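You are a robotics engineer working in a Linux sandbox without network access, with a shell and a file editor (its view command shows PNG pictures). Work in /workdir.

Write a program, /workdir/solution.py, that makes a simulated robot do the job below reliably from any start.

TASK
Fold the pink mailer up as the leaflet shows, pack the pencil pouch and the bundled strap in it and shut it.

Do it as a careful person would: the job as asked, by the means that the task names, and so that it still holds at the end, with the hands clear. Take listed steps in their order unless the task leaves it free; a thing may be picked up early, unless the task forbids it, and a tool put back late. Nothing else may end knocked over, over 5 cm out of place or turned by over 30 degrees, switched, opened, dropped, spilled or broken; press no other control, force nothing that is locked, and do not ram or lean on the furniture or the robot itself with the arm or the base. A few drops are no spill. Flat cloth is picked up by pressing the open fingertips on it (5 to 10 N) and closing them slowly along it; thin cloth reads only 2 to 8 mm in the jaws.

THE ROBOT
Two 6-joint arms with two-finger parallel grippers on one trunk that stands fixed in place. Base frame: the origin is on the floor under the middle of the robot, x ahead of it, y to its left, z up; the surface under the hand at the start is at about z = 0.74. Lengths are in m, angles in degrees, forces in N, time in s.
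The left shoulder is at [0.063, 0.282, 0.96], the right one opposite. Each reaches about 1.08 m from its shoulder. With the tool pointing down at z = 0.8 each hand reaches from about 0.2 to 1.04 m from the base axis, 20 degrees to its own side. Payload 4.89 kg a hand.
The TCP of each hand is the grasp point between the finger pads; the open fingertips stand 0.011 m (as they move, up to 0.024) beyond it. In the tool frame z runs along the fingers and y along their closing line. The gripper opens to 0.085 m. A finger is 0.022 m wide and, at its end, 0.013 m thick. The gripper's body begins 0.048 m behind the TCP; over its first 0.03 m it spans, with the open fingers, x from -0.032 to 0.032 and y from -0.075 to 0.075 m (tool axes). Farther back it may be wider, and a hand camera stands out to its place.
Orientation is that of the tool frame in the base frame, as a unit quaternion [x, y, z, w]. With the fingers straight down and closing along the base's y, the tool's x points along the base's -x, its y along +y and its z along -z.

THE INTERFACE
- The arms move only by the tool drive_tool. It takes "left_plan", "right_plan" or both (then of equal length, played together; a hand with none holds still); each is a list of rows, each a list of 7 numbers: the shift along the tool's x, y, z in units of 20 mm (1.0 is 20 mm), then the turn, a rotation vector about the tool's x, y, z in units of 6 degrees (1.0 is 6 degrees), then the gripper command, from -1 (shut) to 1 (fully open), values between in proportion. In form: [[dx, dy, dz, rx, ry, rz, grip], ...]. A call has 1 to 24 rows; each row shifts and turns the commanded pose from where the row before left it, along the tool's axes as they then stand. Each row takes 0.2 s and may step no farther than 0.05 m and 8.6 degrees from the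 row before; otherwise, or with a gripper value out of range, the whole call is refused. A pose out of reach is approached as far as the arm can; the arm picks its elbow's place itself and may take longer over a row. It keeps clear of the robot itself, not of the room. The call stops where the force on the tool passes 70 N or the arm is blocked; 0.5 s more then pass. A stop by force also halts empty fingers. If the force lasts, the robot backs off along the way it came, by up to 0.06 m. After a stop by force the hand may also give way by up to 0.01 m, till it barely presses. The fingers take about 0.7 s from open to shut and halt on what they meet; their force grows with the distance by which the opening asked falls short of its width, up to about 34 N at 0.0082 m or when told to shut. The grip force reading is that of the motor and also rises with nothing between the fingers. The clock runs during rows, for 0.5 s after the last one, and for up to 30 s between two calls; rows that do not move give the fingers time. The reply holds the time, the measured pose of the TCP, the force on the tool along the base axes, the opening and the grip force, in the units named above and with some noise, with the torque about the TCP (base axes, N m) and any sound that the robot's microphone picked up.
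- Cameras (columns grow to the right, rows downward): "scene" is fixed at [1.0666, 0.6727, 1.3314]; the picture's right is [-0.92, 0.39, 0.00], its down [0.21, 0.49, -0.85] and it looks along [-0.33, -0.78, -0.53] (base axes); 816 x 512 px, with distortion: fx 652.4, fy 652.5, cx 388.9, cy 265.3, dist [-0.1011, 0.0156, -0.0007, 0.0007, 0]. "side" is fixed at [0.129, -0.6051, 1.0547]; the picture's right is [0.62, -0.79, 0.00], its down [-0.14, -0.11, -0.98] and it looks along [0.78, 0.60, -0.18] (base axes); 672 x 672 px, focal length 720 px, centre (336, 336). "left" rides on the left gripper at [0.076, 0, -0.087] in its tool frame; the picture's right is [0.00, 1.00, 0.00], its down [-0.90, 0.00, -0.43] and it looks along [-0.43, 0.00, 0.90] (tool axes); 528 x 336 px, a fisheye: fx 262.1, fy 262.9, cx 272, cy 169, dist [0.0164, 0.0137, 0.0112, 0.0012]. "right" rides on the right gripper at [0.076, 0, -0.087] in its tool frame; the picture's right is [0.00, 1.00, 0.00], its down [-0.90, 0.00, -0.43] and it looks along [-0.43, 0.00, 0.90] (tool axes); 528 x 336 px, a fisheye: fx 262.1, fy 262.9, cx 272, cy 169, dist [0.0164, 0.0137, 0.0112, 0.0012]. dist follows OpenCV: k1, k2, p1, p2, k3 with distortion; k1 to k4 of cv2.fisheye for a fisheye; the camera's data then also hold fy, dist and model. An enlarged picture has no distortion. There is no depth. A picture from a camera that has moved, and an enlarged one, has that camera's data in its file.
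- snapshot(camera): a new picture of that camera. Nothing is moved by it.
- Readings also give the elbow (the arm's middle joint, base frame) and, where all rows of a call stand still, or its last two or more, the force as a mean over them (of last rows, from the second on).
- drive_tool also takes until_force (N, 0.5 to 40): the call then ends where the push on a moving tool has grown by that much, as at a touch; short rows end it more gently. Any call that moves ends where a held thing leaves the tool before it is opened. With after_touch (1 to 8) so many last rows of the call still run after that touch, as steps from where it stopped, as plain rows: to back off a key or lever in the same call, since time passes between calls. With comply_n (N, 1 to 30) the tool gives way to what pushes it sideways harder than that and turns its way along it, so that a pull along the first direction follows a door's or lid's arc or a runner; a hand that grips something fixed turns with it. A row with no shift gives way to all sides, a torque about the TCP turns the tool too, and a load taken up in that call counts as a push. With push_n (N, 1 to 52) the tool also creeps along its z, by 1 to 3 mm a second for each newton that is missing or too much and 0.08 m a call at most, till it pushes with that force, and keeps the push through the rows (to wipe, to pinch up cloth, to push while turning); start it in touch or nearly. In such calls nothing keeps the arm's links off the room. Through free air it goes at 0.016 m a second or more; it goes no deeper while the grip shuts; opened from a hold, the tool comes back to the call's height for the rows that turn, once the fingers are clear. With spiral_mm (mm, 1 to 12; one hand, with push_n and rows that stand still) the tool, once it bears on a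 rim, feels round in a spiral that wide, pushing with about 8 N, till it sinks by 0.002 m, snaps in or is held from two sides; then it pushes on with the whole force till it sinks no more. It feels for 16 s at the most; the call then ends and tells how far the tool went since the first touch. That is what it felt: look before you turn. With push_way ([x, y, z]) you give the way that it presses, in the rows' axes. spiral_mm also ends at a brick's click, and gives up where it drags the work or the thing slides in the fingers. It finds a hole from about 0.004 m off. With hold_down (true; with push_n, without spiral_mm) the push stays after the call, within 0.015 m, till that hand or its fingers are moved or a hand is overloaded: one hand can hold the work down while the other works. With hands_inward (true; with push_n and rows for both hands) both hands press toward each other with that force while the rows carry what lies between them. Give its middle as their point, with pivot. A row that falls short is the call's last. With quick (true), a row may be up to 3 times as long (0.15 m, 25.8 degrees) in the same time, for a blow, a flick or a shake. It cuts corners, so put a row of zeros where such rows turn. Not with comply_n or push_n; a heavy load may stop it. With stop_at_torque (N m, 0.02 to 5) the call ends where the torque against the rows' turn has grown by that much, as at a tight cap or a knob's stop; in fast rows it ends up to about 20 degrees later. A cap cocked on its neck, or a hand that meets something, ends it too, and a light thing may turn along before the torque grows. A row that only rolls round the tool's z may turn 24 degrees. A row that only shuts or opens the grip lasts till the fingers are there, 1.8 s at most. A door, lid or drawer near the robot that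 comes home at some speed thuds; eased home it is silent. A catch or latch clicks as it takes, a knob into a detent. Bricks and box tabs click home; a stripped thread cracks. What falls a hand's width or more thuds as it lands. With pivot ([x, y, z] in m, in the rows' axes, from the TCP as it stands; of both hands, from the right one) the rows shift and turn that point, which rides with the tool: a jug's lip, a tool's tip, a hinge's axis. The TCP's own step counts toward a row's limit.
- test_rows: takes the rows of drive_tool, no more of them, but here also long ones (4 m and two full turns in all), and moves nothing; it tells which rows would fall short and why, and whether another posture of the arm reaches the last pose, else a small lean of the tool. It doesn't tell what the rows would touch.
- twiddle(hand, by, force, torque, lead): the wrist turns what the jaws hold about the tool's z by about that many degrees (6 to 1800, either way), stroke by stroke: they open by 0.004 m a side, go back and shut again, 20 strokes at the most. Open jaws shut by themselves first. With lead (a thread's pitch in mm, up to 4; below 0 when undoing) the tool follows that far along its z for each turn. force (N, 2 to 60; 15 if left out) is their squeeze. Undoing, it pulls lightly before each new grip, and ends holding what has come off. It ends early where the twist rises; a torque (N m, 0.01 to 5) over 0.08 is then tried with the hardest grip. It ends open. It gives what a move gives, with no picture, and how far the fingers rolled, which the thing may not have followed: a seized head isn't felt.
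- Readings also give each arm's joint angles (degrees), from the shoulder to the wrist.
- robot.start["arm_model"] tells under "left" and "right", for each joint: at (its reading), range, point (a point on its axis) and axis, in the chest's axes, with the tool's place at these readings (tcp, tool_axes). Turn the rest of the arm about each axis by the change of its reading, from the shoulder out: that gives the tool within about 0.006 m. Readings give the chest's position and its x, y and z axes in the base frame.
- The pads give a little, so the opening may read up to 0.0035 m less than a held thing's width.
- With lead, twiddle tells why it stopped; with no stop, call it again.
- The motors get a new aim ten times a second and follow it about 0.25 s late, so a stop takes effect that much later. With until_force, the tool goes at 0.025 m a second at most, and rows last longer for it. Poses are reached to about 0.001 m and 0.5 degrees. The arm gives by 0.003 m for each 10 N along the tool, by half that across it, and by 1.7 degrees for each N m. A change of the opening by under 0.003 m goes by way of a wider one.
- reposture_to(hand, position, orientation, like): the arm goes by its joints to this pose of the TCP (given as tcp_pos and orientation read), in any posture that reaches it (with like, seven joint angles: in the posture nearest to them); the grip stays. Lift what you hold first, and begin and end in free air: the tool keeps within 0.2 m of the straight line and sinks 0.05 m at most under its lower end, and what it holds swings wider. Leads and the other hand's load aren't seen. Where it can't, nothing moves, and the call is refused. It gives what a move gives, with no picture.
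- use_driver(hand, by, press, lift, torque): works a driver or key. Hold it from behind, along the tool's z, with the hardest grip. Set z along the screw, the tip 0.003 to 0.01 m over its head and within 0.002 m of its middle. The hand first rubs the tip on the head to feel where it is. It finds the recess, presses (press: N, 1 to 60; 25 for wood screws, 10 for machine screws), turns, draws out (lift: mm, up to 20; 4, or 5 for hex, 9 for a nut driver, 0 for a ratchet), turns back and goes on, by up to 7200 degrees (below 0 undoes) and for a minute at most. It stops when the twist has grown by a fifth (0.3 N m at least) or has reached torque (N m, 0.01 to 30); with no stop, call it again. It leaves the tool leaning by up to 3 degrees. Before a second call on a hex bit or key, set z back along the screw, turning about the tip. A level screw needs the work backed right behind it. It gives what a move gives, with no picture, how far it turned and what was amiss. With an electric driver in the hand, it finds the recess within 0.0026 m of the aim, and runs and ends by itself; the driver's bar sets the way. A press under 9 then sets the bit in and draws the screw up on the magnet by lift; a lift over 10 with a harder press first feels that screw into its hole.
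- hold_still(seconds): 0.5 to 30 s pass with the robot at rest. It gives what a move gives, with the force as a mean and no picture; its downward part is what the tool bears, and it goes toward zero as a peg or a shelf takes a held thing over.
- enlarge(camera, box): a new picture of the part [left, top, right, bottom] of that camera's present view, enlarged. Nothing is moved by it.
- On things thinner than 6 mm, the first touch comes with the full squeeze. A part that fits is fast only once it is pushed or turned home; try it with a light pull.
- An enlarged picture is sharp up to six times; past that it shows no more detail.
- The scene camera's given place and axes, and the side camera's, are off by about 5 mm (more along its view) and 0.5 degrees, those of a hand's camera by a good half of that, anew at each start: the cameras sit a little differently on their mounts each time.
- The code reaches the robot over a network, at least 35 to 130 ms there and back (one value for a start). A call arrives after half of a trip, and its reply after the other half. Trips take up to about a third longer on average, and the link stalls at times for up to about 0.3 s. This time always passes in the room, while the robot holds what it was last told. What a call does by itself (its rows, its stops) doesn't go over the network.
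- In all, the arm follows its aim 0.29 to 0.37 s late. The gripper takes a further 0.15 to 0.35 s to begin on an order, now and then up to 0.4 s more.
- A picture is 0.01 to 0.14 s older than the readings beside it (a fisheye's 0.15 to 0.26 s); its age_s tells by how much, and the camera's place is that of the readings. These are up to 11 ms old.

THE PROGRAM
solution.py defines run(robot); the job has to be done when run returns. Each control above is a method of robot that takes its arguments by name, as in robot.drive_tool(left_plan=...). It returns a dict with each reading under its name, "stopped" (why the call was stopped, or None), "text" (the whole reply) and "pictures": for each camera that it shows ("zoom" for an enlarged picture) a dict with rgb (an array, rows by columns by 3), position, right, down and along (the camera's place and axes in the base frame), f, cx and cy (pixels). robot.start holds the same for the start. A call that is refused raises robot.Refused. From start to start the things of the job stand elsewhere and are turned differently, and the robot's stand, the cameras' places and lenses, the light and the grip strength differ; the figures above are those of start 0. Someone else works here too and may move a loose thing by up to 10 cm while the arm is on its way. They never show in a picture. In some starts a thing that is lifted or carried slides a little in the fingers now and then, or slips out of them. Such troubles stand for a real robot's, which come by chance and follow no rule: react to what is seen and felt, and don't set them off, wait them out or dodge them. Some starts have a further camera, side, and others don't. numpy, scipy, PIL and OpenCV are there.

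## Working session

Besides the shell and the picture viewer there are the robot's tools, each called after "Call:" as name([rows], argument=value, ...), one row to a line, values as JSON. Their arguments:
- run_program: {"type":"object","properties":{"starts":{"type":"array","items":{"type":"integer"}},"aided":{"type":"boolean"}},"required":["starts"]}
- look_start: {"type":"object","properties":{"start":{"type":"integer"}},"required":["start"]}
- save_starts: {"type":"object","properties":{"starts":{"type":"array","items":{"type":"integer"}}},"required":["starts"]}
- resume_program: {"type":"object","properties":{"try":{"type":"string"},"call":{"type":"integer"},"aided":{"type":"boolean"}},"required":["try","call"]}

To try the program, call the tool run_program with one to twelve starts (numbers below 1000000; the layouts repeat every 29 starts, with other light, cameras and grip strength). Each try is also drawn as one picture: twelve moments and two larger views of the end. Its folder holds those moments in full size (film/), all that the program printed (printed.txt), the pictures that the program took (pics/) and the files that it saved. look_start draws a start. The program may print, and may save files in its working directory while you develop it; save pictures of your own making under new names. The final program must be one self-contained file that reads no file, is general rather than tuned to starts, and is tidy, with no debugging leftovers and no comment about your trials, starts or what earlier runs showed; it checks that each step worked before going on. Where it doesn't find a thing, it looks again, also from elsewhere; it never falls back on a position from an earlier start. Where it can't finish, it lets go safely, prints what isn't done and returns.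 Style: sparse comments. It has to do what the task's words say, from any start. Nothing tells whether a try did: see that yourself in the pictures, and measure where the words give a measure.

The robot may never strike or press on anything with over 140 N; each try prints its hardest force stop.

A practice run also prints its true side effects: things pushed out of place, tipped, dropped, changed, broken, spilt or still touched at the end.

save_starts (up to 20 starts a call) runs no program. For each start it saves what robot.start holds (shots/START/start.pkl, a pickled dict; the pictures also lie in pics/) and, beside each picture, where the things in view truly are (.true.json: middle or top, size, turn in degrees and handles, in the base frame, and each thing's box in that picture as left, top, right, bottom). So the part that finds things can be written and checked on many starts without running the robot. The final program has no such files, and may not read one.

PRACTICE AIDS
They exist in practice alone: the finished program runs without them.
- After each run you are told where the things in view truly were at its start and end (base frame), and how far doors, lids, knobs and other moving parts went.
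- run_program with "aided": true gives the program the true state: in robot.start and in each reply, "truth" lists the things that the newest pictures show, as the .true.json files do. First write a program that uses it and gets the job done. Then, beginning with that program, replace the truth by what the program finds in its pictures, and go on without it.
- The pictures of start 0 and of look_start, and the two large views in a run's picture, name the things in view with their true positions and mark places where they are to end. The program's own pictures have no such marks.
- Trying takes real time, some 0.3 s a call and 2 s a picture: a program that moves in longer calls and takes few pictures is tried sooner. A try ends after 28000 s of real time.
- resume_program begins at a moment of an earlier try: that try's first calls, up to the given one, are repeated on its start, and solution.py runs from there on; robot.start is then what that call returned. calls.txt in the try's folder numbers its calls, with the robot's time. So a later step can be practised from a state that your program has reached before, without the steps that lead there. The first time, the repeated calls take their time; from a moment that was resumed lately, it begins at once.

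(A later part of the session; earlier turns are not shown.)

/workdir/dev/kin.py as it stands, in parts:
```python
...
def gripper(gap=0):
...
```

```bash
cd /workdir; cat dev/kin.py; cat dev/ortho.py; cat dev/mont.py; cat dev/e1.py; ls runs* tries* 2>/dev/null
```

```text
import numpy as np,pickle
from scipy.spatial.transform import Rotation as Rot
from scipy.spatial import cKDTree
np.set_printoptions(precision=1,suppress=True,linewidth=160)
ST=pickle.load(open('/workdir/shots/0/start.pkl','rb'))
J=[0,1,3,4,5,6]
def unit(v): v=np.array(v,float); return v/np.linalg.norm(v)
def rot(ax,a): return Rot.from_rotvec(unit(ax)*np.radians(a)).as_matrix()
def rz(a): return rot([0,0,1],a)
def tool(cam_az,lean_az=0,lean=0):
    return rot([-np.sin(np.radians(lean_az)),np.cos(np.radians(lean_az)),0],lean)@rz(cam_az-180)@np.diag([-1.,1,-1])
def boxpts(lo,hi,d=7):
    g=[np.linspace(a,b,max(2,int(np.ceil((b-a)/d))+1)) for a,b in zip(lo,hi)]
    P=np.stack(np.meshgrid(*g,indexing='ij'),-1).reshape(-1,3)
    return P[np.any((P<=np.array(lo)+1e-6)|(P>=np.array(hi)-1e-6),1)]
def gripper(gap=0):
    h=gap/2; up=57-np.sqrt(57**2-(h-2)**2) if gap>4 else 0
    up=min(up*0.8,13)
    B={'pad':([-11,h,-37-up],[11,h+6.5,-up]),'fol':([-7.5,h,-43-up],[7.5,h+12.5,-6.5-up]),'lump':([-13,h,-58-up],[13,h+30,-43-up]),
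       'link':([-15,58,-119],[15,75,-59]),'drv':([-6,30,-119],[6,60,-100]),'in':([-19,2,-108],[19,h*0.6+18,-58]),'palm':([-15,0,-125],[15,35,-85])}
    out={}
    for k,(a,b) in B.items():
        P=boxpts(a,b); out[k]=np.vstack([P,P*[1,-1,1]])
    out['box']=boxpts([-55,-15,-144],[-32,15,-108]); out['cam']=np.vstack([boxpts([65,-15,-139],[96,15,-109]),boxpts([36,-6,-150],[66,6,-135])])
    t=np.linspace(0,2*np.pi,24,endpoint=False)
    out['cyl']=np.array([[38*np.cos(a),38*np.sin(a),z] for a in t for z in np.arange(-215,-124,10)])
    return out
class Arm:
    def __init__(s,h):
        m=ST['arm_model'][h]; s.h=h
        s.at=np.array(m['at'])[J]; s.rng=np.array(m['range'])[J]; s.pt=np.array(m['point'])[J]*1000+[0,0,960]
        s.ax=np.array([unit(m['axis'][j]) for j in J]); s.R0=Rot.from_matrix(np.array(m['tool_axes']).T).as_matrix()
        s.p0=np.array(m['tcp'])*1000+[0,0,960]+s.R0[:,2]*24; s.q=s.at.copy()
    def fk(s,q):
        R=np.eye(3); t=np.zeros(3); P=[];A=[]
        for i in range(6):
            p=R@s.pt[i]+t; a=R@s.ax[i]; P.append(p); A.append(a)
            Q=Rot.from_rotvec(a*np.radians(q[i]-s.at[i])).as_matrix(); R=Q@R; t=Q@(t-p)+p
        return R@s.p0+t,R@s.R0,np.array(P),np.array(A)
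    def step(s,q,p,R,n=12):
        for _ in range(n):
            c,C,P,A=s.fk(q); e=np.r_[p-c,200*Rot.from_matrix(R@C.T).as_rotvec()]
            if np.linalg.norm(e)<0.3: break
            Jm=np.vstack([np.cross(A,c-P).T,200*A.T])
            d=np.degrees(Jm.T@np.linalg.solve(Jm@Jm.T+25*np.eye(6),e)); d*=min(1,15/np.abs(d).max())
            q=np.clip(q+d,s.rng[:,0],s.rng[:,1])
        return q,np.linalg.norm(e)
    def go(s,p,R,q=None):
        q=s.q if q is None else q; c,C,_,_=s.fk(q); rv=Rot.from_matrix(C.T@R).as_rotvec()
        n=int(max(np.linalg.norm(p-c)/60,np.linalg.norm(rv)/0.3))+1
        for i in range(1,n+1): q,e=s.step(q,c+(p-c)*i/n,C@Rot.from_rotvec(rv*i/n).as_matrix(),4 if i<n else 25)
        s.q=q; return e
    def caps(s):
        c,C,P,A=s.fk(s.q); w2=P[4]; w3=P[5]; z=C[:,2]; a3=unit(w2-P[3]); a4=unit(w3-w2)
        return [(c-z*215,w3-z*55,42),(w3,w2-a4*55,42),(w2,P[3]-a3*55,44),(P[3],P[2],45),(P[2],P[2]+a3*190,60),(P[2]+a3*135,P[1],56)]
    def cloud(s,gap=0):
        c,C,_,_=s.fk(s.q); return {k:v@C.T+c for k,v in gripper(gap).items()}
def seg(a,b): return np.linspace(a,b,max(2,int(np.linalg.norm(b-a)/12)))
def body(arm,gap):
    L=[(k,v,0) for k,v in arm.cloud(gap).items()]
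    return L+[(n,seg(a,b),r) for n,(a,b,r) in zip(('w3','w2','w1','fore','elbow','upper'),arm.caps())]
def between(A,B,ga=0,gb=0):
    best=(1e9,); TB=[(k,cKDTree(v),r) for k,v,r in body(B,gb)]
    for k,v,r in body(A,ga):
        for k2,t,r2 in TB:
            d=t.query(v)[0].min()-r-r2
            if d<best[0]: best=(round(d),k,k2)
    return best
def panels(a):
    """a: dict of hinge angles; returns name -> points (box frame, mm)"""
    def poly(P):
        import cv2
        P=np.array(P,np.float32); lo,hi=P.min(0),P.max(0)
        G=[(x,y) for x in np.arange(lo[0],hi[0],5.) for y in np.arange(lo[1],hi[1],5.) if cv2.pointPolygonTest(P,(float(x),float(y)),False)>=0]
        E=np.vstack([np.linspace(P[i-1],P[i],int(np.linalg.norm(P[i]-P[i-1])/3)+2) for i in range(len(P))])
        Q=np.vstack([G,E]); return np.c_[Q,np.full(len(Q),1.5)]
    global _PC
    rect=lambda x0,x1,y0,y1:[(x0,y0),(x1,y0),(x1,y1),(x0,y1)]
    if '_PC' not in globals():
        ear=[(87.5,56),(131,56),(136,60),(136,94),(112,109),(87.5,110.5)]
        D={'fw':(None,(0,-54),(-1,0),rect(-87.5,87.5,-112.8,-54)),'bw':(None,(0,54),(1,0),rect(-87.5,87.5,54,113.6)),
           'lid':('bw',(0,113.6),(1,0),rect(-79.3,79.3,113.6,217.6)),'tuck':('lid',(0,217.6),(1,0),[(-74.5,217.6),(74.5,217.6),(74.5,256),(60,270),(-60,270),(-74.5,256)])}
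        for n,k in (('r',1),('l',-1)):
            m=lambda P,sy=1:[(k*x,sy*y) for x,y in P]
            D[n+'fe']=('fw',(k*87.5,0),(0,-k),m(ear,-1)); D[n+'be']=('bw',(k*87.5,0),(0,-k),m(ear))
            D[n+'w']=('lid',(k*79.3,0),(0,-k),m([(79.3,115.5),(92,119),(110,135),(128.5,160),(128.5,192.5),(79.3,210)]))
            D[n+'o']=(None,(k*90.7,0),(0,-k),m(rect(90.7,149.8,-55,55))); D[n+'t']=(n+'o',(k*149.8,0),(0,-k),m(rect(149.8,156.7,-51,51))); D[n+'i']=(n+'t',(k*156.7,0),(0,-k),m(rect(156.7,215,-50,50)))
        _PC={k:(v[0],np.array([*v[1],1.5]),np.array([*v[2],0.]),poly(v[3])) for k,v in D.items()}
    out={}
    for k,(par,p,ax,P) in _PC.items():
        j=k
        while j:
            par,p,ax,_=_PC[j]
            if a.get(j): P=(P-p)@rot(ax,a[j]).T+p
            j=par
        out[k]=P
    return out
class Scene:
    def __init__(s,x=670,y=0,yaw=-90):
        s.o=np.array([x,y,740.]); s.B=rz(yaw); s.arm={'l':Arm('left'),'r':Arm('right')}; s.gap={'l':0,'r':0}
    def put(s,h,p,R,gap=0):
        s.gap[h]=gap; e=s.arm[h].go(s.o+s.B@np.array(p,float),s.B@R); return e
    def card(s,h,a,skip=('pad',)):
        res=[]; cl={k:(v-s.o)@s.B for k,v in s.arm[h].cloud(s.gap[h]).items() if k not in skip}
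        for n,P in panels(a).items():
            if P[:,2].max()<2: continue
            t=cKDTree(P); d,k=min((t.query(v)[0].min()-1.5,k) for k,v in cl.items()); res.append((round(d),k,n))
        low=min((round(((v-s.o)[:,2]).min()-r),k) for k,v,r in body(s.arm[h],s.gap[h]) if k not in('pad','fol'))
        return sorted(res)[:2],low
    def show(s,tag,a,**hands):
        out=tag
        for h,v in hands.items():
            e=s.put(h,*v); out+=' | %s %s q%s %s'%(h,'FAIL%.0f'%e if e>1 else 'ok',np.round(s.arm[h].q).astype(int),s.card(h,a))
        print(out,'| gap',between(s.arm['l'],s.arm['r'],s.gap['l'],s.gap['r']))
import json,numpy as np,cv2
def cam(f):
    c=json.load(open(f+'.json')); c['rgb']=cv2.imread(f+'.png')[:,:,::-1].copy(); return c
def project(c,P):
    d=np.asarray(P,float)-c['position']
    x,y,z=d@np.array(c['right']),d@np.array(c['down']),d@np.array(c['along'])
    k=c.get('dist')
    if c.get('model')=='fisheye':
        r=np.hypot(x,y)+1e-12; t=np.arctan2(r,z); s=t*(1+k[0]*t**2+k[1]*t**4+k[2]*t**6+k[3]*t**8)/r; a,b=x*s,y*s
    else:
        a,b=x/z,y/z
        if k is not None:
            r2=a*a+b*b; s=1+k[0]*r2+k[1]*r2**2+k[4]*r2**3
            a,b=a*s+2*k[2]*a*b+k[3]*(r2+2*a*a),b*s+k[2]*(r2+2*b*b)+2*k[3]*a*b
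    return np.stack([c['f']*a+c['cx'],c.get('fy',c['f'])*b+c['cy']],-1)
def ortho(c,o,yaw,xs,ys,z):
    X,Y=np.meshgrid(xs,ys); ca,sa=np.cos(yaw),np.sin(yaw)
    P=np.stack([o[0]+ca*X-sa*Y,o[1]+sa*X+ca*Y,0*X+z],-1)
    uv=project(c,P).astype(np.float32)
    return cv2.remap(c['rgb'],uv[...,0],uv[...,1],cv2.INTER_LINEAR)
import sys,glob,os
from PIL import Image,ImageDraw
# mont.py run [glob-ish indices] -> tmp/m.png
run=sorted(glob.glob('/workdir/runs/'+sys.argv[1]+'*'))[-1] if sys.argv[1]!='last' else sorted(glob.glob('/workdir/runs/*'))[-1]
fs=[f for f in sorted(glob.glob(run+'/pics/*.png')) if not os.path.basename(f).startswith('000')]
sel=sys.argv[2] if len(sys.argv)>2 else ':'
if sel=='film': fs=sorted(glob.glob(run+'/film/*.png'))
elif ':' in sel: fs=eval('fs[%s]'%sel)
else: fs=[fs[int(i)] for i in sel.split(',')]
cols=int(sys.argv[3]) if len(sys.argv)>3 else min(3,len(fs)); w=int(sys.argv[4]) if len(sys.argv)>4 else 520
ims=[Image.open(f) for f in fs]; ims=[i.resize((w,int(w*i.size[1]/i.size[0]))) for i in ims]
rows=[ims[i:i+cols] for i in range(0,len(ims),cols)]; hs=[max(i.size[1] for i in r) for r in rows]
M=Image.new('RGB',(cols*w,sum(hs))); d=ImageDraw.Draw(M); k=0
for j,r in enumerate(rows):
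    for i,im in enumerate(r):
        M.paste(im,(i*w,sum(hs[:j]))); d.text((i*w+3,sum(hs[:j])+3),os.path.basename(fs[k]),fill=(255,255,0)); k+=1
M.save('/workdir/tmp/m.png'); print(run,len(fs))
def run(robot):
    s=Rig(robot)
    Rr=tool(0,-90,45); Rl=tool(180,135,35); X=35
    s.go('left',(s.tip('left')+[0,0,15],Rl),([-30,35,16],Rl))
    s.go('left',([-30,35,0],Rl),step=3,until_force=4)
    s.hold('left',25)
    def at(a,r=48):
        a=np.radians(a); n=np.array([0,-np.sin(a),-np.cos(a)]); d=np.array([0,-np.cos(a),np.sin(a)])
        return np.array([X,-54,1.5])+r*d+1.5*n-np.array([0,5.7,5.7])*np.sign(np.radians(135)-a)
    def meas(tag):
        s.wait(); a=np.radians(s.T()['front wall']['now']); F=-s.B.T@s.r['right_mean force']
        s.log(tag+' Ft=%.1f'%(F@[0,np.sin(a),np.cos(a)]),'right')
    def arc(a,b): 
        s.go('right',*[(at(x,42),Rr) for x in np.linspace(a,b,6)],step=8)
    arc(40,120); meas('again'); arc(120,40); meas('free')
    arc(40,120); s.wait(25); meas('held'); arc(120,40); meas('free')
    arc(40,145); meas('145'); arc(145,50); meas('free')
    arc(50,165); meas('165'); arc(165,60); meas('free')
    arc(60,165); t=s.tip('right'); s.go('right',(t+[0,0,-20],Rr),step=2,until_force=15); s.hold('right',15); meas('flat')
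    s.zoom('side',(25,-40,10),200)
    arc(165,60); meas('free'); s.wait(20); meas('free')
runs:
002_start0
003_start3
004_start3
005_start3
006_start3
007_start3
008_start3
009_start3
010_start3
011_start3
012_start3
013_start0
```

View /workdir/start0/pics/000_scene.png

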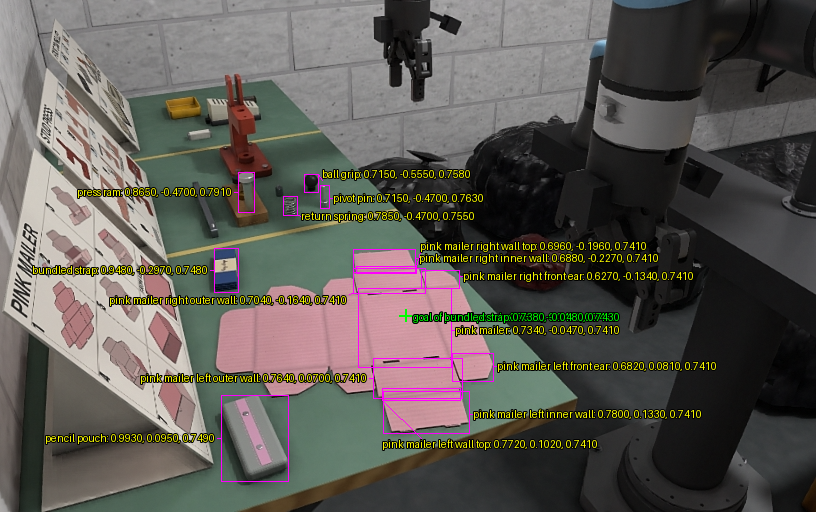

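```bash
cd /workdir; python3 -c "
import json
T=json.load(open('shots/3/pics/000_scene.true.json')) if __import__('os').path.exists('shots/3/pics/000_scene.true.json') else None
import glob;print(glob.glob('shots/3/*'),glob.glob('shots/3/pics/*'))
import pickle
s=pickle.load(open('shots/3/start.pkl','rb'));print(s.keys())
print(s['text'][:1500])
for t in (T if isinstance(T,list) else T.get('things',T)): print(t)
"; ls runs/013_start0 runs/013_start0/pics runs/011_start3; cat runs/011_start3/printed.txt; cat dev/e2.py
```

```text
['shots/3/start.pkl', 'shots/3/pics'] ['shots/3/pics/000_scene.png', 'shots/3/pics/000_left.json', 'shots/3/pics/000_left.png', 'shots/3/pics/000_side.true.json', 'shots/3/pics/000_scene.json', 'shots/3/pics/000_scene.true.json', 'shots/3/pics/000_right.true.json', 'shots/3/pics/000_right.png', 'shots/3/pics/000_left.true.json', 'shots/3/pics/000_side.json', 'shots/3/pics/000_right.json', 'shots/3/pics/000_side.png']
dict_keys(['stopped', 'text', 'time', 'left_tcp_pos', 'left_orientation', 'left_wrist_force', 'left_torque', 'left_opening', 'left_grasp_force', 'left_joint angles', 'left_elbow', 'right_tcp_pos', 'right_orientation', 'right_wrist_force', 'right_torque', 'right_opening', 'right_grasp_force', 'right_joint angles', 'right_elbow', 'chest position', 'chest axes', 'pictures', 'arm_model'])
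time: 0.0
left_tcp_pos: [0.5315, 0.3206, 0.9955]
left_orientation: [0.0, 1.0, 0.0, 0.0]
left_wrist_force: [0.1, -0.1, 1.0]
left_torque: [-0.01, 0.01, 0.0]
left_opening: 0.0854
left_grasp_force: 0.1
left_joint angles: [-4.3, 0.0, 0.0, 112.2, 112.1, 90.0, -4.3]
left_elbow: [0.0562, 0.4129, 1.3845]
right_tcp_pos: [0.5769, -0.1713, 1.0164]
right_orientation: [0.0, 1.0, 0.0, 0.0]
right_wrist_force: [0.0, 0.2, 0.4]
right_torque: [-0.02, 0.02, 0.03]
right_opening: 0.0854
right_grasp_force: 0.1
right_joint angles: [12.2, 11.4, 0.0, 96.1, 107.5, 90.0, 12.2]
right_elbow: [0.1415, -0.3932, 1.3752]
chest position: [0.0001, 0.0001, 0.96]
chest axes: [[1.0, -0.0002, 0.0], [0.0002, 1.0, 0.0], [0.0, 0.0, 1.0]]
{'name': 'pink mailer', 'centre': [0.749, 0.101, 0.741], 'size': [0.181, 0.108, 0.003], 'yaw': -94.0, 'tilt': 0, 'foot_top_z': [0.74, 0.743], 'box': [358, 278, 452, 387]}
{'name': 'pencil pouch', 'centre': [0.968, 0.3, 0.749], 'size': [0.125, 0.05, 0.018], 'yaw': -123.0, 'tilt': 0, 'foot_top_z': [0.74, 0.758], 'box': [199, 366, 281, 440]}
{'name': 'pink mailer inside', 'top': [0.753, 0.101, 0.743], 'size': [0.137, 0.081], 'yaw': -94.0}
{'name': 'bundled strap', 'centre': [0.779, -0.179, 0.748], 'size': [0.11, 0.036, 0.016], 'yaw': -32.0, 'tilt': 0, 'foot_top_z': [0.74, 0.756], 'box': [403, 181, 454, 226]}
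{'name': 'pink mailer left front ear', 'centre': [0.674, 0.217, 0.741], 'handles': [[0.679, 0.235, 0.741]], 'moves': 'turns', 'axis': [1.0, -0.06, 0.0], 'pivot': [0.67, 0.194, 0.741], 'now': -0.0, 'shut_open': [90.0, 0.0], 'box': [416, 386, 456, 422]}
{'name': 'pivot pin', 'centre': [0.715, -0.27, 0.763], 'size': [0.016, 0.016, 0.046], 'yaw': -90.0, 'tilt': 0, 'foot_top_z': [0.74, 0.786], 'box': [463, 163, 472, 182]}
{'name': 'pink mailer right inner wall', 'centre': [0.737, -0.084, 0.741], 'handles': [[0.736, -0.105, 0.741]], 'moves': 'turns', 'axis': [-1.0, 0.06, 0.0], 'pivot': [0.739, -0.055, 0.741], 'now': 0.0, 'shut_open': [90.0, 0.0], 'box': [407, 229, 466, 266]}
{'name': 'pink mailer right front ear', 'centre': [0.66, -0.005, 0.741], 'handles': [[0.662, -0.023, 0.741]], 'moves': 'turns', 'axis': [-1.0, 0.06, 0.0], 'pivot': [0.659, 0.019, 0.741], 'now': -0.0, 'shut_open': [90.0, 0.0], 'box': [453, 275, 485, 306]}
{'name': 'pink mailer right wall top', 'centre': [0.739, -0.052, 0.741], 'moves': 'turns', 'axis': [-1.0, 0.06, 0.0], 'pivot': [0.739, -0.048, 0.741], 'now': 0.0, 'shut_open': [90.0, 0.0], 'box': [406, 251, 459, 268]}
{'name': 'pink mailer left inner wall', 'centre': [0.76, 0.286, 0.741], 'handles': [[0.762, 0.308, 0.741]], 'moves': 'turns', 'axis': [1.0, -0.06, 0.0], 'pivot': [0.759, 0.257, 0.741], 'now': 0.0, 'shut_open': [90.0, 0.0], 'box': [333, 403, 408, 459]}
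{'name': 'ball grip', 'centre': [0.715, -0.355, 0.758], 'size': [0.03, 0.03, 0.036], 'yaw': -90.0, 'tilt': 0, 'foot_top_z': [0.74, 0.776], 'box': [468, 138, 483, 155]}
{'name': 'pink mailer left wall top', 'centre': [0.758, 0.254, 0.741], 'moves': 'turns', 'axis': [1.0, -0.06, 0.0], 'pivot': [0.758, 0.251, 0.741], 'now': 0.0, 'shut_open': [90.0, 0.0], 'box': [346, 399, 409, 423]}
{'name': 'return spring', 'centre': [0.785, -0.27, 0.755], 'size': [0.025, 0.024, 0.03], 'yaw': -90.0, 'tilt': 0, 'foot_top_z': [0.74, 0.77], 'box': [428, 159, 441, 177]}
{'name': 'pink mailer left outer wall', 'centre': [0.756, 0.221, 0.741], 'moves': 'turns', 'axis': [1.0, -0.06, 0.0], 'pivot': [0.754, 0.192, 0.741], 'now': -0.0, 'shut_open': [90.0, 0.0], 'box': [344, 367, 422, 422]}
{'name': 'pink mailer right outer wall', 'centre': [0.741, -0.019, 0.741], 'moves': 'turns', 'axis': [-1.0, 0.06, 0.0], 'pivot': [0.743, 0.011, 0.741], 'now': -0.0, 'shut_open': [90.0, 0.0], 'box': [394, 252, 461, 295]}
{'name': 'pink mailer front wall', 'centre': [0.666, 0.106, 0.741], 'moves': 'turns', 'axis': [0.06, 1.0, 0.0], 'pivot': [0.695, 0.105, 0.741], 'now': 0.0, 'shut_open': [90.0, 0.0], 'box': [423, 296, 484, 397]}
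runs/011_start3:
calls.txt
film
film.png
pics
printed.txt
solution.py

runs/013_start0:
calls.txt
film
film.png
pics
printed.txt
solution.py

runs/013_start0/pics:
000_left.json
000_left.png
000_right.json
000_right.png
000_scene.json
000_scene.png
000_side.json
000_side.png
003_zoom.json
003_zoom.png
007_zoom.json
007_zoom.png
011_zoom.json
011_zoom.png
014_zoom.json
014_zoom.png
018_zoom.json
018_zoom.png
022_zoom.json
022_zoom.png
drag t15 l [-0.7 -8.8  8.2] F[-0.5  5.8 12.4] | box [ 0.5 -9.   1. ] y-93 t0 | 
drag t17 l [ -1.2 -24.6   8.2] F[-1.8  4.2 12.2] | box [  1.2 -20.    1. ] y-93 t0 | 
drag t20 l [ -1.5 -39.8   8.2] F[-1.6  5.1 11.3] | box [  1.9 -30.9   1. ] y-93 t0 | 
drag t22 l [ -1.7 -54.4   8.3] F[-0.2  4.3 11.2] | box [  3.5 -40.9   1. ] y-93 t0 | 
drag t24 l [ -1.4 -69.4   8.2] F[-1.6  5.5 12.4] | box [  4.2 -52.8   1. ] y-93 t0 | 
drag t27 l [ -1.5 -84.5   8.3] F[-1.9  4.2 11.9] | box [  4.9 -63.8   1. ] y-93 t0 | 
  ! left None err 4.6
under t34 l [-10.   -0.5   7.5] F[-0.1 -2.3 25.2] r [  34.4 -107.1  -13.4] F[ 2.  -7.8 -1.9] | box [-0.1  2.   1. ] y-93 t0 | fw=6
a10 Ft=4.2 t37 r [  35.2 -105.4    2.2] F[ 0.1 -1.  -4.1] | box [-0.1  2.   1. ] y-93 t0 | fw=19
a20 Ft=3.1 t39 r [  35.1 -105.4   10.6] F[ 0.2 -1.2 -2.9] | box [-0.1  2.   1. ] y-93 t0 | fw=26
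a30 Ft=3.7 t41 r [  35.3 -101.5   19.2] F[ 0.9 -1.6 -3.4] | box [-0.1  2.   1. ] y-93 t0 | fw=34
a5 Ft=0.3 t44 r [  33.9 -107.9   -0.8] F[-0.2  0.  -0.3] | box [-0.1  2.   1. ] y-93 t0 | fw=16
a45 Ft=3.9 t47 r [ 36.3 -93.9  26.4] F[-0.2 -1.  -4.6] | box [-0.1  3.   1. ] y-93 t0 | fw=46
a60 Ft=3.3 t50 r [ 34.7 -86.1  37.6] F[ 0.8 -2.  -3.2] | box [-0.1  3.   1. ] y-93 t0 | fw=60
a10 Ft=0.2 t53 r [  34.4 -106.9    3. ] F[-0.2 -0.2 -0.1] | box [-0.1  3.   1. ] y-93 t0 | fw=29
a75 Ft=3.4 t57 r [ 35.  -74.2  40.7] F[-0.4 -2.7 -2.8] | box [-0.1  3.   1. ] y-93 t0 | fw=72
a90 Ft=3.1 t60 r [ 34.7 -60.3  44.7] F[-1.5 -3.  -2.1] | box [-0.1  3.   1. ] y-93 t0 | fw=88
a80 Ft=2.2 t62 r [ 35.1 -69.6  43.1] F[ 0.3 -2.4  0.7] | box [-0.1  3.   1. ] y-93 t0 | fw=78
a70 Ft=1.6 t64 r [ 34.7 -77.7  40.2] F[ 1.1 -1.1 -1.5] | box [-0.1  3.   1. ] y-93 t0 | fw=69
a60 Ft=0.8 t67 r [ 34.7 -85.3  36. ] F[-0.  -1.3  0.5] | box [-0.1  3.   1. ] y-93 t0 | fw=59
a50 Ft=0.4 t70 r [ 35.7 -90.9  30.2] F[ 0.  -0.4 -0.1] | box [-0.1  3.   1. ] y-93 t0 | fw=51
a40 Ft=0.2 t72 r [ 34.2 -97.   26. ] F[ 0.  -0.1 -0.2] | box [-0.1  3.   1. ] y-93 t0 | fw=45
free Ft=-0.2 t75 r [  34.8 -107.1    3.2] F[ 0.1 -0.1  0.3] | box [-0.1  3.   1. ] y-93 t0 | fw=45
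free Ft=-0.1 t92 r [  34.8 -107.1    3.2] F[-0.   0.2 -0.1] | box [-0.1  3.   1. ] y-93 t0 | fw=45
120 Ft=3.6 t97 r [ 33.4 -40.6  35.4] F[-1.1 -2.5  3.3] | box [-0.1  3.   1. ] y-93 t0 | fw=113
free Ft=-0.1 t103 r [  36.2 -105.     9.2] F[0.  0.  0.2] | box [-0.1  3.   1. ] y-93 t0 | fw=60
free Ft=-0.0 t119 r [  36.3 -105.     9.2] F[0.3 0.  0.1] | box [-0.1  3.   1. ] y-93 t0 | fw=60
def run(robot):
    s=Rig(robot); s.o=np.zeros(3); s.B=np.eye(3)
    c=robot.start['pictures']['side']
    az=np.degrees(np.arctan2(c['along'][1],c['along'][0]))
    P=c['position']+0.5*unit([c['along'][0],c['along'][1],0])+[0,0,-0.1]
    for g in (-1,0,1):
      for a in (az+90,az+180):
        s.go('right',(P*1000,tool(a)),g=g); s.wait(1)
        s.zoom('side',P*1000+[0,0,90],230)
        print(list(s.r['right_tcp_pos']),list(s.r['right_orientation']),s.r['right_opening'])
```

```bash
cd /workdir
cat > dev/core.py <<'E'
import numpy as np
from scipy.spatial.transform import Rotation

HANDS = ('left', 'right')
UP = np.array([0., 0., 1.])
FULL = 85.0   # jaw opening, mm
PAD = 6.5     # pad thickness
CARD = 3.0


class Trouble(Exception):
    pass


def vec(*v):
    return np.array(v, float)


def unit(v):
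    return np.asarray(v, float) / np.linalg.norm(v)


def turn(axis, degrees):
    return Rotation.from_rotvec(unit(axis) * np.radians(degrees)).as_matrix()


def heading(degrees):
    return vec(np.cos(np.radians(degrees)), np.sin(np.radians(degrees)), 0)


def tool(camera_to, lean_to=0, lean=0):
    """Fingers down, the hand camera toward one azimuth, the hand leaning toward another."""
    return turn(heading(lean_to + 90), lean) @ turn(UP, camera_to - 180) @ np.diag([-1., 1, -1])


def tip_reach(gap):
    """How far the fingertips stand beyond the TCP."""
    return np.sqrt(57 ** 2 - (max(gap, 0) / 2 - 6.2) ** 2) - 33


class Pose:
    """TCP place (mm), tool axes, and the jaw opening asked for."""

    def __init__(self, p, R, gap):
        self.p, self.R, self.gap = np.asarray(p, float), R, gap

    @classmethod
    def of_tip(cls, point, R, gap=0, x=0, y=0):
        return cls(point - R @ vec(x, y, tip_reach(gap)), R, gap)

    def tip(self):
        return self.p + self.R[:, 2] * tip_reach(self.gap)

    def shifted(self, by):
        return Pose(self.p + by, self.R, self.gap)

    def back(self, by):
        return self.shifted(-by * self.R[:, 2])

    def turned(self, point, axis, degrees):
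        Q = turn(axis, degrees)
        return Pose(point + Q @ (self.p - point), Q @ self.R, self.gap)

    def jaws(self, gap):
        return Pose(self.p, self.R, gap)

    def loaded(self, force, torque):
        """The aim at which the yielding arm stands here under this load."""
        give = self.R @ (vec(.15, .15, .3) * (self.R.T @ force))
        twist = Rotation.from_rotvec(-np.radians(1.7) * np.asarray(torque)).as_matrix()
        return Pose(self.p - give, twist @ self.R, self.gap)

    def pressing(self, point, newtons):
        return self.loaded(UP * newtons, np.cross(point - self.p, UP * newtons) / 1000)


class Frame:
    """An upright frame in the base frame."""

    def __init__(self, origin, yaw):
        self.o, self.yaw, self.R = np.asarray(origin, float), yaw, turn(UP, yaw)

    def out(self, thing):
        if isinstance(thing, Pose):
            return Pose(self.out(thing.p), self.R @ thing.R, thing.gap)
        return self.o + np.asarray(thing) @ self.R.T

    def into(self, thing):
        if isinstance(thing, Pose):
            return Pose(self.into(thing.p), self.R.T @ thing.R, thing.gap)
        return (np.asarray(thing) - self.o) @ self.R


class Arms:
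    """Moves the hands through poses in the base frame and keeps track of their aims."""

    def __init__(self, robot):
        self.robot, self.reply, self.heard = robot, robot.start, ''
        self.aim = {}
        for hand in HANDS:
            self.rebase(hand, self.gap(hand) if self.gap(hand) > 6 else 0)

    def gap(self, hand):
        return min(FULL, 1000 * self.reply[hand + '_opening'])

    def force(self, hand):
        return vec(*self.reply.get(hand + '_mean force', self.reply[hand + '_wrist_force']))

    def pose(self, hand):
        R = Rotation.from_quat(self.reply[hand + '_orientation']).as_matrix()
        return Pose(1000 * vec(*self.reply[hand + '_tcp_pos']), R, self.gap(hand))

    def rebase(self, hand, gap=None):
        now = self.pose(hand).jaws(self.aim[hand].gap if gap is None else gap)
        if np.linalg.norm(self.force(hand)) > 2:
            now = now.loaded(self.force(hand), self.reply[hand + '_torque'])
        self.aim[hand] = now

    def rows(self, paths, step, swing):
        at = {hand: self.aim[hand] for hand in paths}
        rows = {hand: [] for hand in paths}
        for goals in zip(*paths.values()):
            legs = {hand: (goal.p - at[hand].p, Rotation.from_matrix(at[hand].R.T @ goal.R).as_rotvec(), goal)
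                    for hand, goal in zip(paths, goals)}
            n = max(max(np.linalg.norm(shift) / step, np.degrees(np.linalg.norm(spin)) / swing)
                    for shift, spin, _ in legs.values())
            n = max(1, int(np.ceil(n)))
            for hand, (shift, spin, goal) in legs.items():
                R = at[hand].R
                for gap in np.linspace(at[hand].gap, goal.gap, n + 1)[1:]:
                    grip = np.clip(2 * gap / FULL - 1, -1, 1)
                    rows[hand].append([float(v) for v in (*(R.T @ shift / n / 20), *(np.degrees(spin) / n / 6), grip)])
                    R = R @ Rotation.from_rotvec(spin / n).as_matrix()
                at[hand] = goal
        return rows

    def move(self, paths, step=40, swing=8, **options):
        """Returns why the move was stopped, or None."""
        rows = self.rows(paths, step, swing)
        for first in range(0, len(next(iter(rows.values()))), 24):
            plans = {hand + '_plan': plan[first:first + 24] for hand, plan in rows.items()}
            self.reply = self.robot.drive_tool(**plans, **options)
            self.heard += self.reply['text']
            if self.reply['stopped']:
                for hand, plan in rows.items():
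                    self.rebase(hand, (plan[first:first + 24][-1][6] + 1) * FULL / 2)
                return self.reply['stopped']
        for hand, path in paths.items():
            self.aim[hand] = path[-1]
        return None

    def wait(self, seconds=0.5):
        self.reply = self.robot.hold_still(seconds=seconds)
E
cat > dev/rig.py <<'E'

np.set_printoptions(precision=1,suppress=True,linewidth=160)
class Rig(Arms):
    def __init__(s,robot):
        super().__init__(robot); s.cams={}; s.known={}; s.frame()
    def T(s):
        T={t['name'].replace('pink mailer ',''):t for t in s.reply['truth']}; s.known.update(T); return T
    def frame(s):
        T=s.T(); m=T['pink mailer']; a=m['yaw']
        if 'left outer wall' in T and 'right outer wall' in T:
            d=np.array(T['right outer wall']['pivot'])-T['left outer wall']['pivot']; a=np.degrees(np.arctan2(d[1],d[0]))
        s.F=Frame([m['centre'][0]*1000,m['centre'][1]*1000,740],a)
    def ang(s,n): s.T(); return s.known[n]['now']
    def at(s,h): return s.F.into(s.aim[h])
    def real(s,h): return s.F.into(s.pose(h))
    def go(s,h,*way,**kw):
        return s.both({h:way},**kw)
    def both(s,paths,**kw):
        st=s.move({h:[s.F.out(p) for p in w] for h,w in paths.items()},**kw)
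        if 'until_force' in kw: return st
        if st: print('  STOP',str(st)[:200]); s.log('abort'); raise SystemExit
        for h in paths:
            e=np.linalg.norm(s.pose(h).loaded(s.force(h),s.reply[h+'_torque']).p-s.aim[h].p)
            if e>5: print('  ! off',h,'%.1f'%e,s.reply['text'][-200:] if e>12 else '')
            if e>12: s.log('abort'); raise SystemExit
    def grip(s,h,gap): s.go(h,s.at(h).jaws(gap))
    def log(s,tag,h=None):
        T=s.T(); m=T.get('pink mailer',s.known['pink mailer'])
        a=' '.join('%s=%.0f'%(''.join(w[0] for w in n.split()),t['now']) for n,t in T.items() if 'now' in t and abs(t['now'])>0.5)
        f=''.join(' %s %s w%.1f g%.0f F%s'%(k[0],s.real(k).tip(),s.gap(k),s.reply[k+'_grasp_force'],s.F.R.T@s.force(k)) for k in ([h] if h else HANDS))
        snd=[l for l in s.heard.split('\n') if 'sound' in l.lower() or 'click' in l.lower() or 'heard' in l.lower()]; s.heard=''
        print('%s t%.0f%s | box %s y%.0f t%s | %s %s'%(tag,s.reply['time'],f,s.F.into(np.array(m['centre'])*1000).round(0),m['yaw'],m.get('tilt'),a,snd or ''))
    def zoom(s,cam,at=(0,0,30),size=300):
        if cam not in s.cams: s.cams[cam]=s.robot.start.get('pictures',{}).get(cam) or s.robot.snapshot(camera=cam)['pictures'][cam]
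        c=s.cams[cam]; d=s.F.out(at)/1000-c['position']; z=d@c['along']
        u,v=c['cx']+c['f']*(d@c['right'])/z,c['cy']+c['f']*(d@c['down'])/z
        H,W=c['rgb'].shape[:2]; w=c['f']*size/1000/z/2; hh=w*H/W
        s.robot.enlarge(camera=cam,box=[int(max(0,u-w)),int(max(0,v-hh)),int(min(W,u+w)),int(min(H,v+hh))])

def span(far,near,camera_side,press=0,squeeze=0):
    """far: outer tip edge of the pad that holds down; near: inner tip edge of the other pad."""
    along=unit(far-near); gap=np.linalg.norm(far-near)-PAD
    x=unit(camera_side); z=np.cross(x,along); y=along
    if z[2]>0: y,z=-y,-z
    R=np.column_stack([x,y,z])
    pose=Pose(near+along*gap/2-z*tip_reach(gap),R,gap)
    return pose.pressing(far,press).jaws(gap-squeeze)
E
cat > dev/x1.py <<'E'

def run(robot):
    s=Rig(robot); h='left'; X=-35; cam=vec(-1,0,0)
    def wall(a,r,n):
        a=np.radians(a); return vec(X,-54,1.5)+r*vec(0,-np.cos(a),np.sin(a))+n*vec(0,-np.sin(a),-np.cos(a))
    p0=span(vec(X,-119+90,3),vec(X,-119,0.2),cam)
    s.go(h,Pose(s.at(h).p,p0.R,FULL),p0.shifted(UP*40),p0.shifted(UP*8))
    s.go(h,p0.shifted(-UP*4),until_force=3,step=3); s.log('touch',h)
    far=vec(X,-36,3)
    s.go(h,span(far,wall(0,59.5,1.3),cam,3)); s.wait(); s.log('closed',h)
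    s.go(h,span(far,wall(0,58.8,1.3),cam,35),step=3); s.wait(); s.log('press',h)
    s.go(h,span(far,wall(0,58.8,1.3),cam,35,5)); s.wait(); s.log('squeeze',h)
    s.zoom('side',(X,-80,20),160)
    for a in (5,10,20,30,45,60,70):
        s.go(h,span(far,wall(a,58.8,1.3),cam,35,5),swing=2); s.log('a%d'%a,h)
        if a in (20,60): s.zoom('side',(X,-80,20),160)
    s.go(h,s.at(h).shifted(UP*60)); s.log('free',h)
E
cat dev/core.py dev/rig.py dev/x1.py > solution.py; python3 -c "import solution"
```

```text
(no output)
```

Call:
run_program(starts=[3], aided=true)

```text
start 3: the program ran to its end; ended at 20 s after 12 calls; force stops 0; side effects: order box is still touched; picture: runs/014_start3/film.png
truly, at the start (base frame, m): pink mailer middle [0.749, 0.101, 0.741], turned -94.0 degrees; pencil pouch middle [0.968, 0.3, 0.749], turned -123.0 degrees; pink mailer inside top [0.753, 0.101, 0.743], turned -94.0 degrees; bundled strap middle [0.779, -0.179, 0.748], turned -32.0 degrees; pink mailer left front ear middle [0.674, 0.217, 0.741], turned to -0.0 degrees (shut 90.0, open 0.0); pivot pin middle [0.715, -0.27, 0.763], turned -90.0 degrees; pink mailer right inner wall middle [0.737, -0.084, 0.741], turned to 0.0 degrees (shut 90.0, open 0.0); pink mailer right front ear middle [0.66, -0.005, 0.741], turned to -0.0 degrees (shut 90.0, open 0.0); pink mailer right wall top middle [0.739, -0.052, 0.741], turned to 0.0 degrees (shut 90.0, open 0.0); pink mailer left inner wall middle [0.76, 0.286, 0.741], turned to 0.0 degrees (shut 90.0, open 0.0); ball grip middle [0.715, -0.355, 0.758], turned -90.0 degrees; pink mailer left wall top middle [0.758, 0.254, 0.741], turned to 0.0 degrees (shut 90.0, open 0.0); return spring middle [0.785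, -0.27, 0.755], turned -90.0 degrees; pink mailer left outer wall middle [0.756, 0.221, 0.741], turned to -0.0 degrees (shut 90.0, open 0.0); pink mailer right outer wall middle [0.741, -0.019, 0.741], turned to -0.0 degrees (shut 90.0, open 0.0); pink mailer front wall middle [0.666, 0.106, 0.741], turned to 0.0 degrees (shut 90.0, open 0.0)
truly, at the end (base frame, m): pink mailer middle [0.75, 0.101, 0.741], turned -93.0 degrees; pencil pouch middle [0.968, 0.3, 0.749], turned -123.0 degrees; pink mailer inside top [0.754, 0.101, 0.743], turned -93.0 degrees; bundled strap middle [0.779, -0.179, 0.748], turned -32.0 degrees; pink mailer front wall middle [0.667, 0.106, 0.742], turned to 0.2 degrees (shut 90.0, open 0.0); pink mailer left front ear middle [0.675, 0.217, 0.742], turned to 0.0 degrees (shut 90.0, open 0.0); pink mailer left outer wall middle [0.757, 0.221, 0.742], turned to 0.4 degrees (shut 90.0, open 0.0); pink mailer left wall top middle [0.759, 0.254, 0.742], turned to -0.0 degrees (shut 90.0, open 0.0); pink mailer right front ear middle [0.661, -0.005, 0.742], turned to 0.0 degrees (shut 90.0, open 0.0); pink mailer back wall middle [0.834, 0.096, 0.742], turned to 0.0 degrees (shut 90.0, open 0.0); pink mailer left inner wall middle [0.761, 0.286, 0.742], turned to -0.0 degrees (shut 90.0, open 0.0); pink mailer right outer wall middle [0.743, -0.019, 0.741], turned to -0.0 degrees (shut 90.0, open 0.0); pink mailer left back ear middle [0.839, 0.207, 0.742], turned to 0.0 degrees (shut 90.0, open 0.0); pink mailer right wall top middle [0.741, -0.052, 0.742], turned to 0.0 degrees (shut 90.0, open 0.0); pink mailer right back ear middle [0.825, -0.015, 0.742], turned to 0.1 degrees (shut 90.0, open 0.0); pink mailer right inner wall middle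 [0.739, -0.084, 0.742], turned to 0.0 degrees (shut 90.0, open 0.0)
truly, parts that move: pink mailer left front ear turns from 90 (shut) to 0 (open) degrees: -0 at the start, -0 to -0 on the way, 0 at the end; pink mailer right inner wall turns from 90 (shut) to 0 (open) degrees: 0 at the start, 0 to 0 on the way, 0 at the end; pink mailer right front ear turns from 90 (shut) to 0 (open) degrees: -0 at the start, -0 to -0 on the way, 0 at the end; pink mailer right wall top turns from 90 (shut) to 0 (open) degrees: 0 at the start, 0 to 0 on the way, 0 at the end; pink mailer left inner wall turns from 90 (shut) to 0 (open) degrees: 0 at the start, 0 to 0 on the way, -0 at the end; pink mailer left wall top turns from 90 (shut) to 0 (open) degrees: 0 at the start, 0 to 0 on the way, -0 at the end; pink mailer left outer wall turns from 90 (shut) to 0 (open) degrees: -0 at the start, -0 to 0.4 on the way, 0.4 at the end; pink mailer right outer wall turns from 90 (shut) to 0 (open) degrees: -0 at the start, -0 to -0 on the way, -0 at the end
touch t7 l [-35.7 -77.5   1.3] w85.0 g0 F[-0.3  0.6  0.1] | box [0. 0. 1.] y-94 t0 |  
closed t9 l [-33.9 -78.3   1.2] w71.5 g1 F[-0.  -1.2  3.8] | box [-0.  4.  2.] y-94 t0 |  
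press t13 l [-33.6 -75.6   0.6] w75.0 g9 F[-2.2 -0.7 17.9] | box [-0.  3.  1.] y-94 t0 |  
  ! off left 5.0 
squeeze t16 l [-33.8 -75.3   1.1] w69.5 g12 F[-1.2 -1.3 22.3] | box [-0.  3.  1.] y-94 t0 |  
a5 t18 l [-33.6 -75.4   2.8] w69.5 g12 F[-1.9 -0.8 19.2] | box [-0.  3.  1.] y-94 t0 | fw=4 
a10 t19 l [-33.8 -75.2   5. ] w69.5 g12 F[ 0.  -0.6 18. ] | box [-0.  3.  1.] y-94 t0 | fw=8 
  STOP stopped in row 4 (left hand): the held thing left the tool; the commanded pose is now the measured one
abort t20 l [-33.9 -73.1  10. ] w65.6 g0 F[ 0.5 -0.7  1.7] r [ 282.  -155.2  265.5] w85.0 g0 F[-0.2  0.7 -0.2] | box [-0.  1.  1.] y-93 t0 |
```

```bash
cd /workdir; python3 dev/mont.py last : 1 600; cat runs/014_start3/calls.txt | cut -c1-200
```

```text
/workdir/runs/014_start3 1
1 4.9 s drive_tool
2 6.6 s drive_tool
3 8.3 s drive_tool
4 9.4 s hold_still
5 11.6 s drive_tool
6 12.7 s hold_still
7 15.0 s drive_tool
8 16.1 s hold_still
9 16.3 s enlarge
10 17.5 s drive_tool
11 18.6 s drive_tool
12 20.4 s drive_tool
```

View /workdir/tmp/m.png

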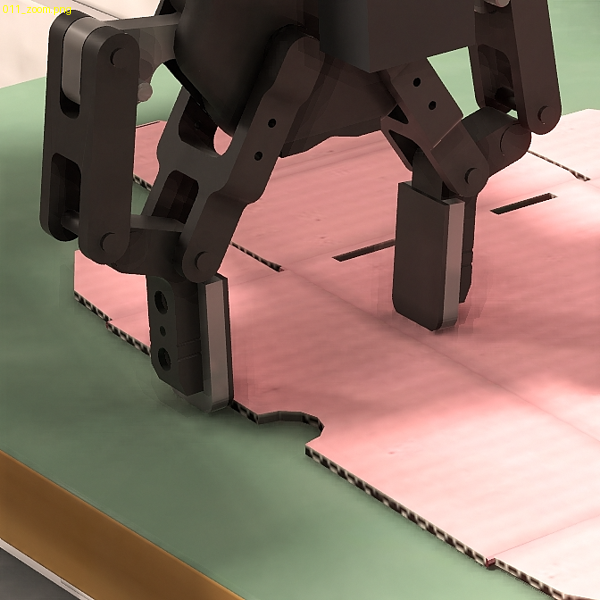

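```bash
cd /workdir; python3 - <<'E'
s=open('dev/rig.py').read()
s=s.replace("""        if st: print('  STOP',str(st)[:200]); s.log('abort'); raise SystemExit
""","""        if st and 'push_n' in kw: print('  stop',str(st)[:100]); return st
        if st: print('  STOP',str(st)[:200]); s.log('abort'); raise SystemExit
        if 'push_n' in kw: return
""")
s=s.replace("    def grip(","""    def push(s,h,n,*way,**kw):
        return s.go(h,*way,push_n=n,hold_down=True,push_way=[float(v) for v in s.aim[h].R.T@-UP],**kw)
    def grip(""")
open('dev/rig.py','w').write(s)
E
cat > dev/x1.py <<'E'

def run(robot):
    s=Rig(robot); h='left'; X=-35; cam=vec(-1,0,0)
    def wall(a,r,n):
        a=np.radians(a); return vec(X,-54,1.5)+r*vec(0,-np.cos(a),np.sin(a))+n*vec(0,-np.sin(a),-np.cos(a))
    p0=span(vec(X,-119+90,3),vec(X,-119,0.2),cam)
    s.go(h,Pose(s.at(h).p,p0.R,FULL))
    for press,sq in ((25,10),(35,10),(45,12),(45,9)):
        s.frame()
        s.go(h,p0.shifted(UP*40),p0.shifted(UP*8))
        s.go(h,p0.shifted(-UP*4),until_force=3,step=3)
        far=vec(X,-36,3)
        s.go(h,span(far,wall(0,59.5,1.3),cam,3)); s.wait(); s.log('closed',h)
        p=span(far,wall(0,58.8,1.3),cam); s.aim[h]=s.F.out(p)
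        s.push(h,press,*[p.jaws(p.gap-press*.15)]*4); s.log('press',h)
        s.push(h,press,*[p.jaws(p.gap-sq)]*4); s.log('squeeze',h)
        for a in (5,10,15,20,30,45,60,70):
            st=s.push(h,press,span(far,wall(a,58.8,1.3),cam,0,sq),swing=2); s.log('a%d'%a,h)
            if st or s.ang('front wall')<a/2-3: break
        s.rebase(h,s.gap(h))
        s.go(h,s.at(h).shifted(UP*60)); s.log('free',h)
        if s.ang('front wall')>5: break
E
cat dev/core.py dev/rig.py dev/x1.py > solution.py; python3 -c "import solution"
```

```text
(no output)
```

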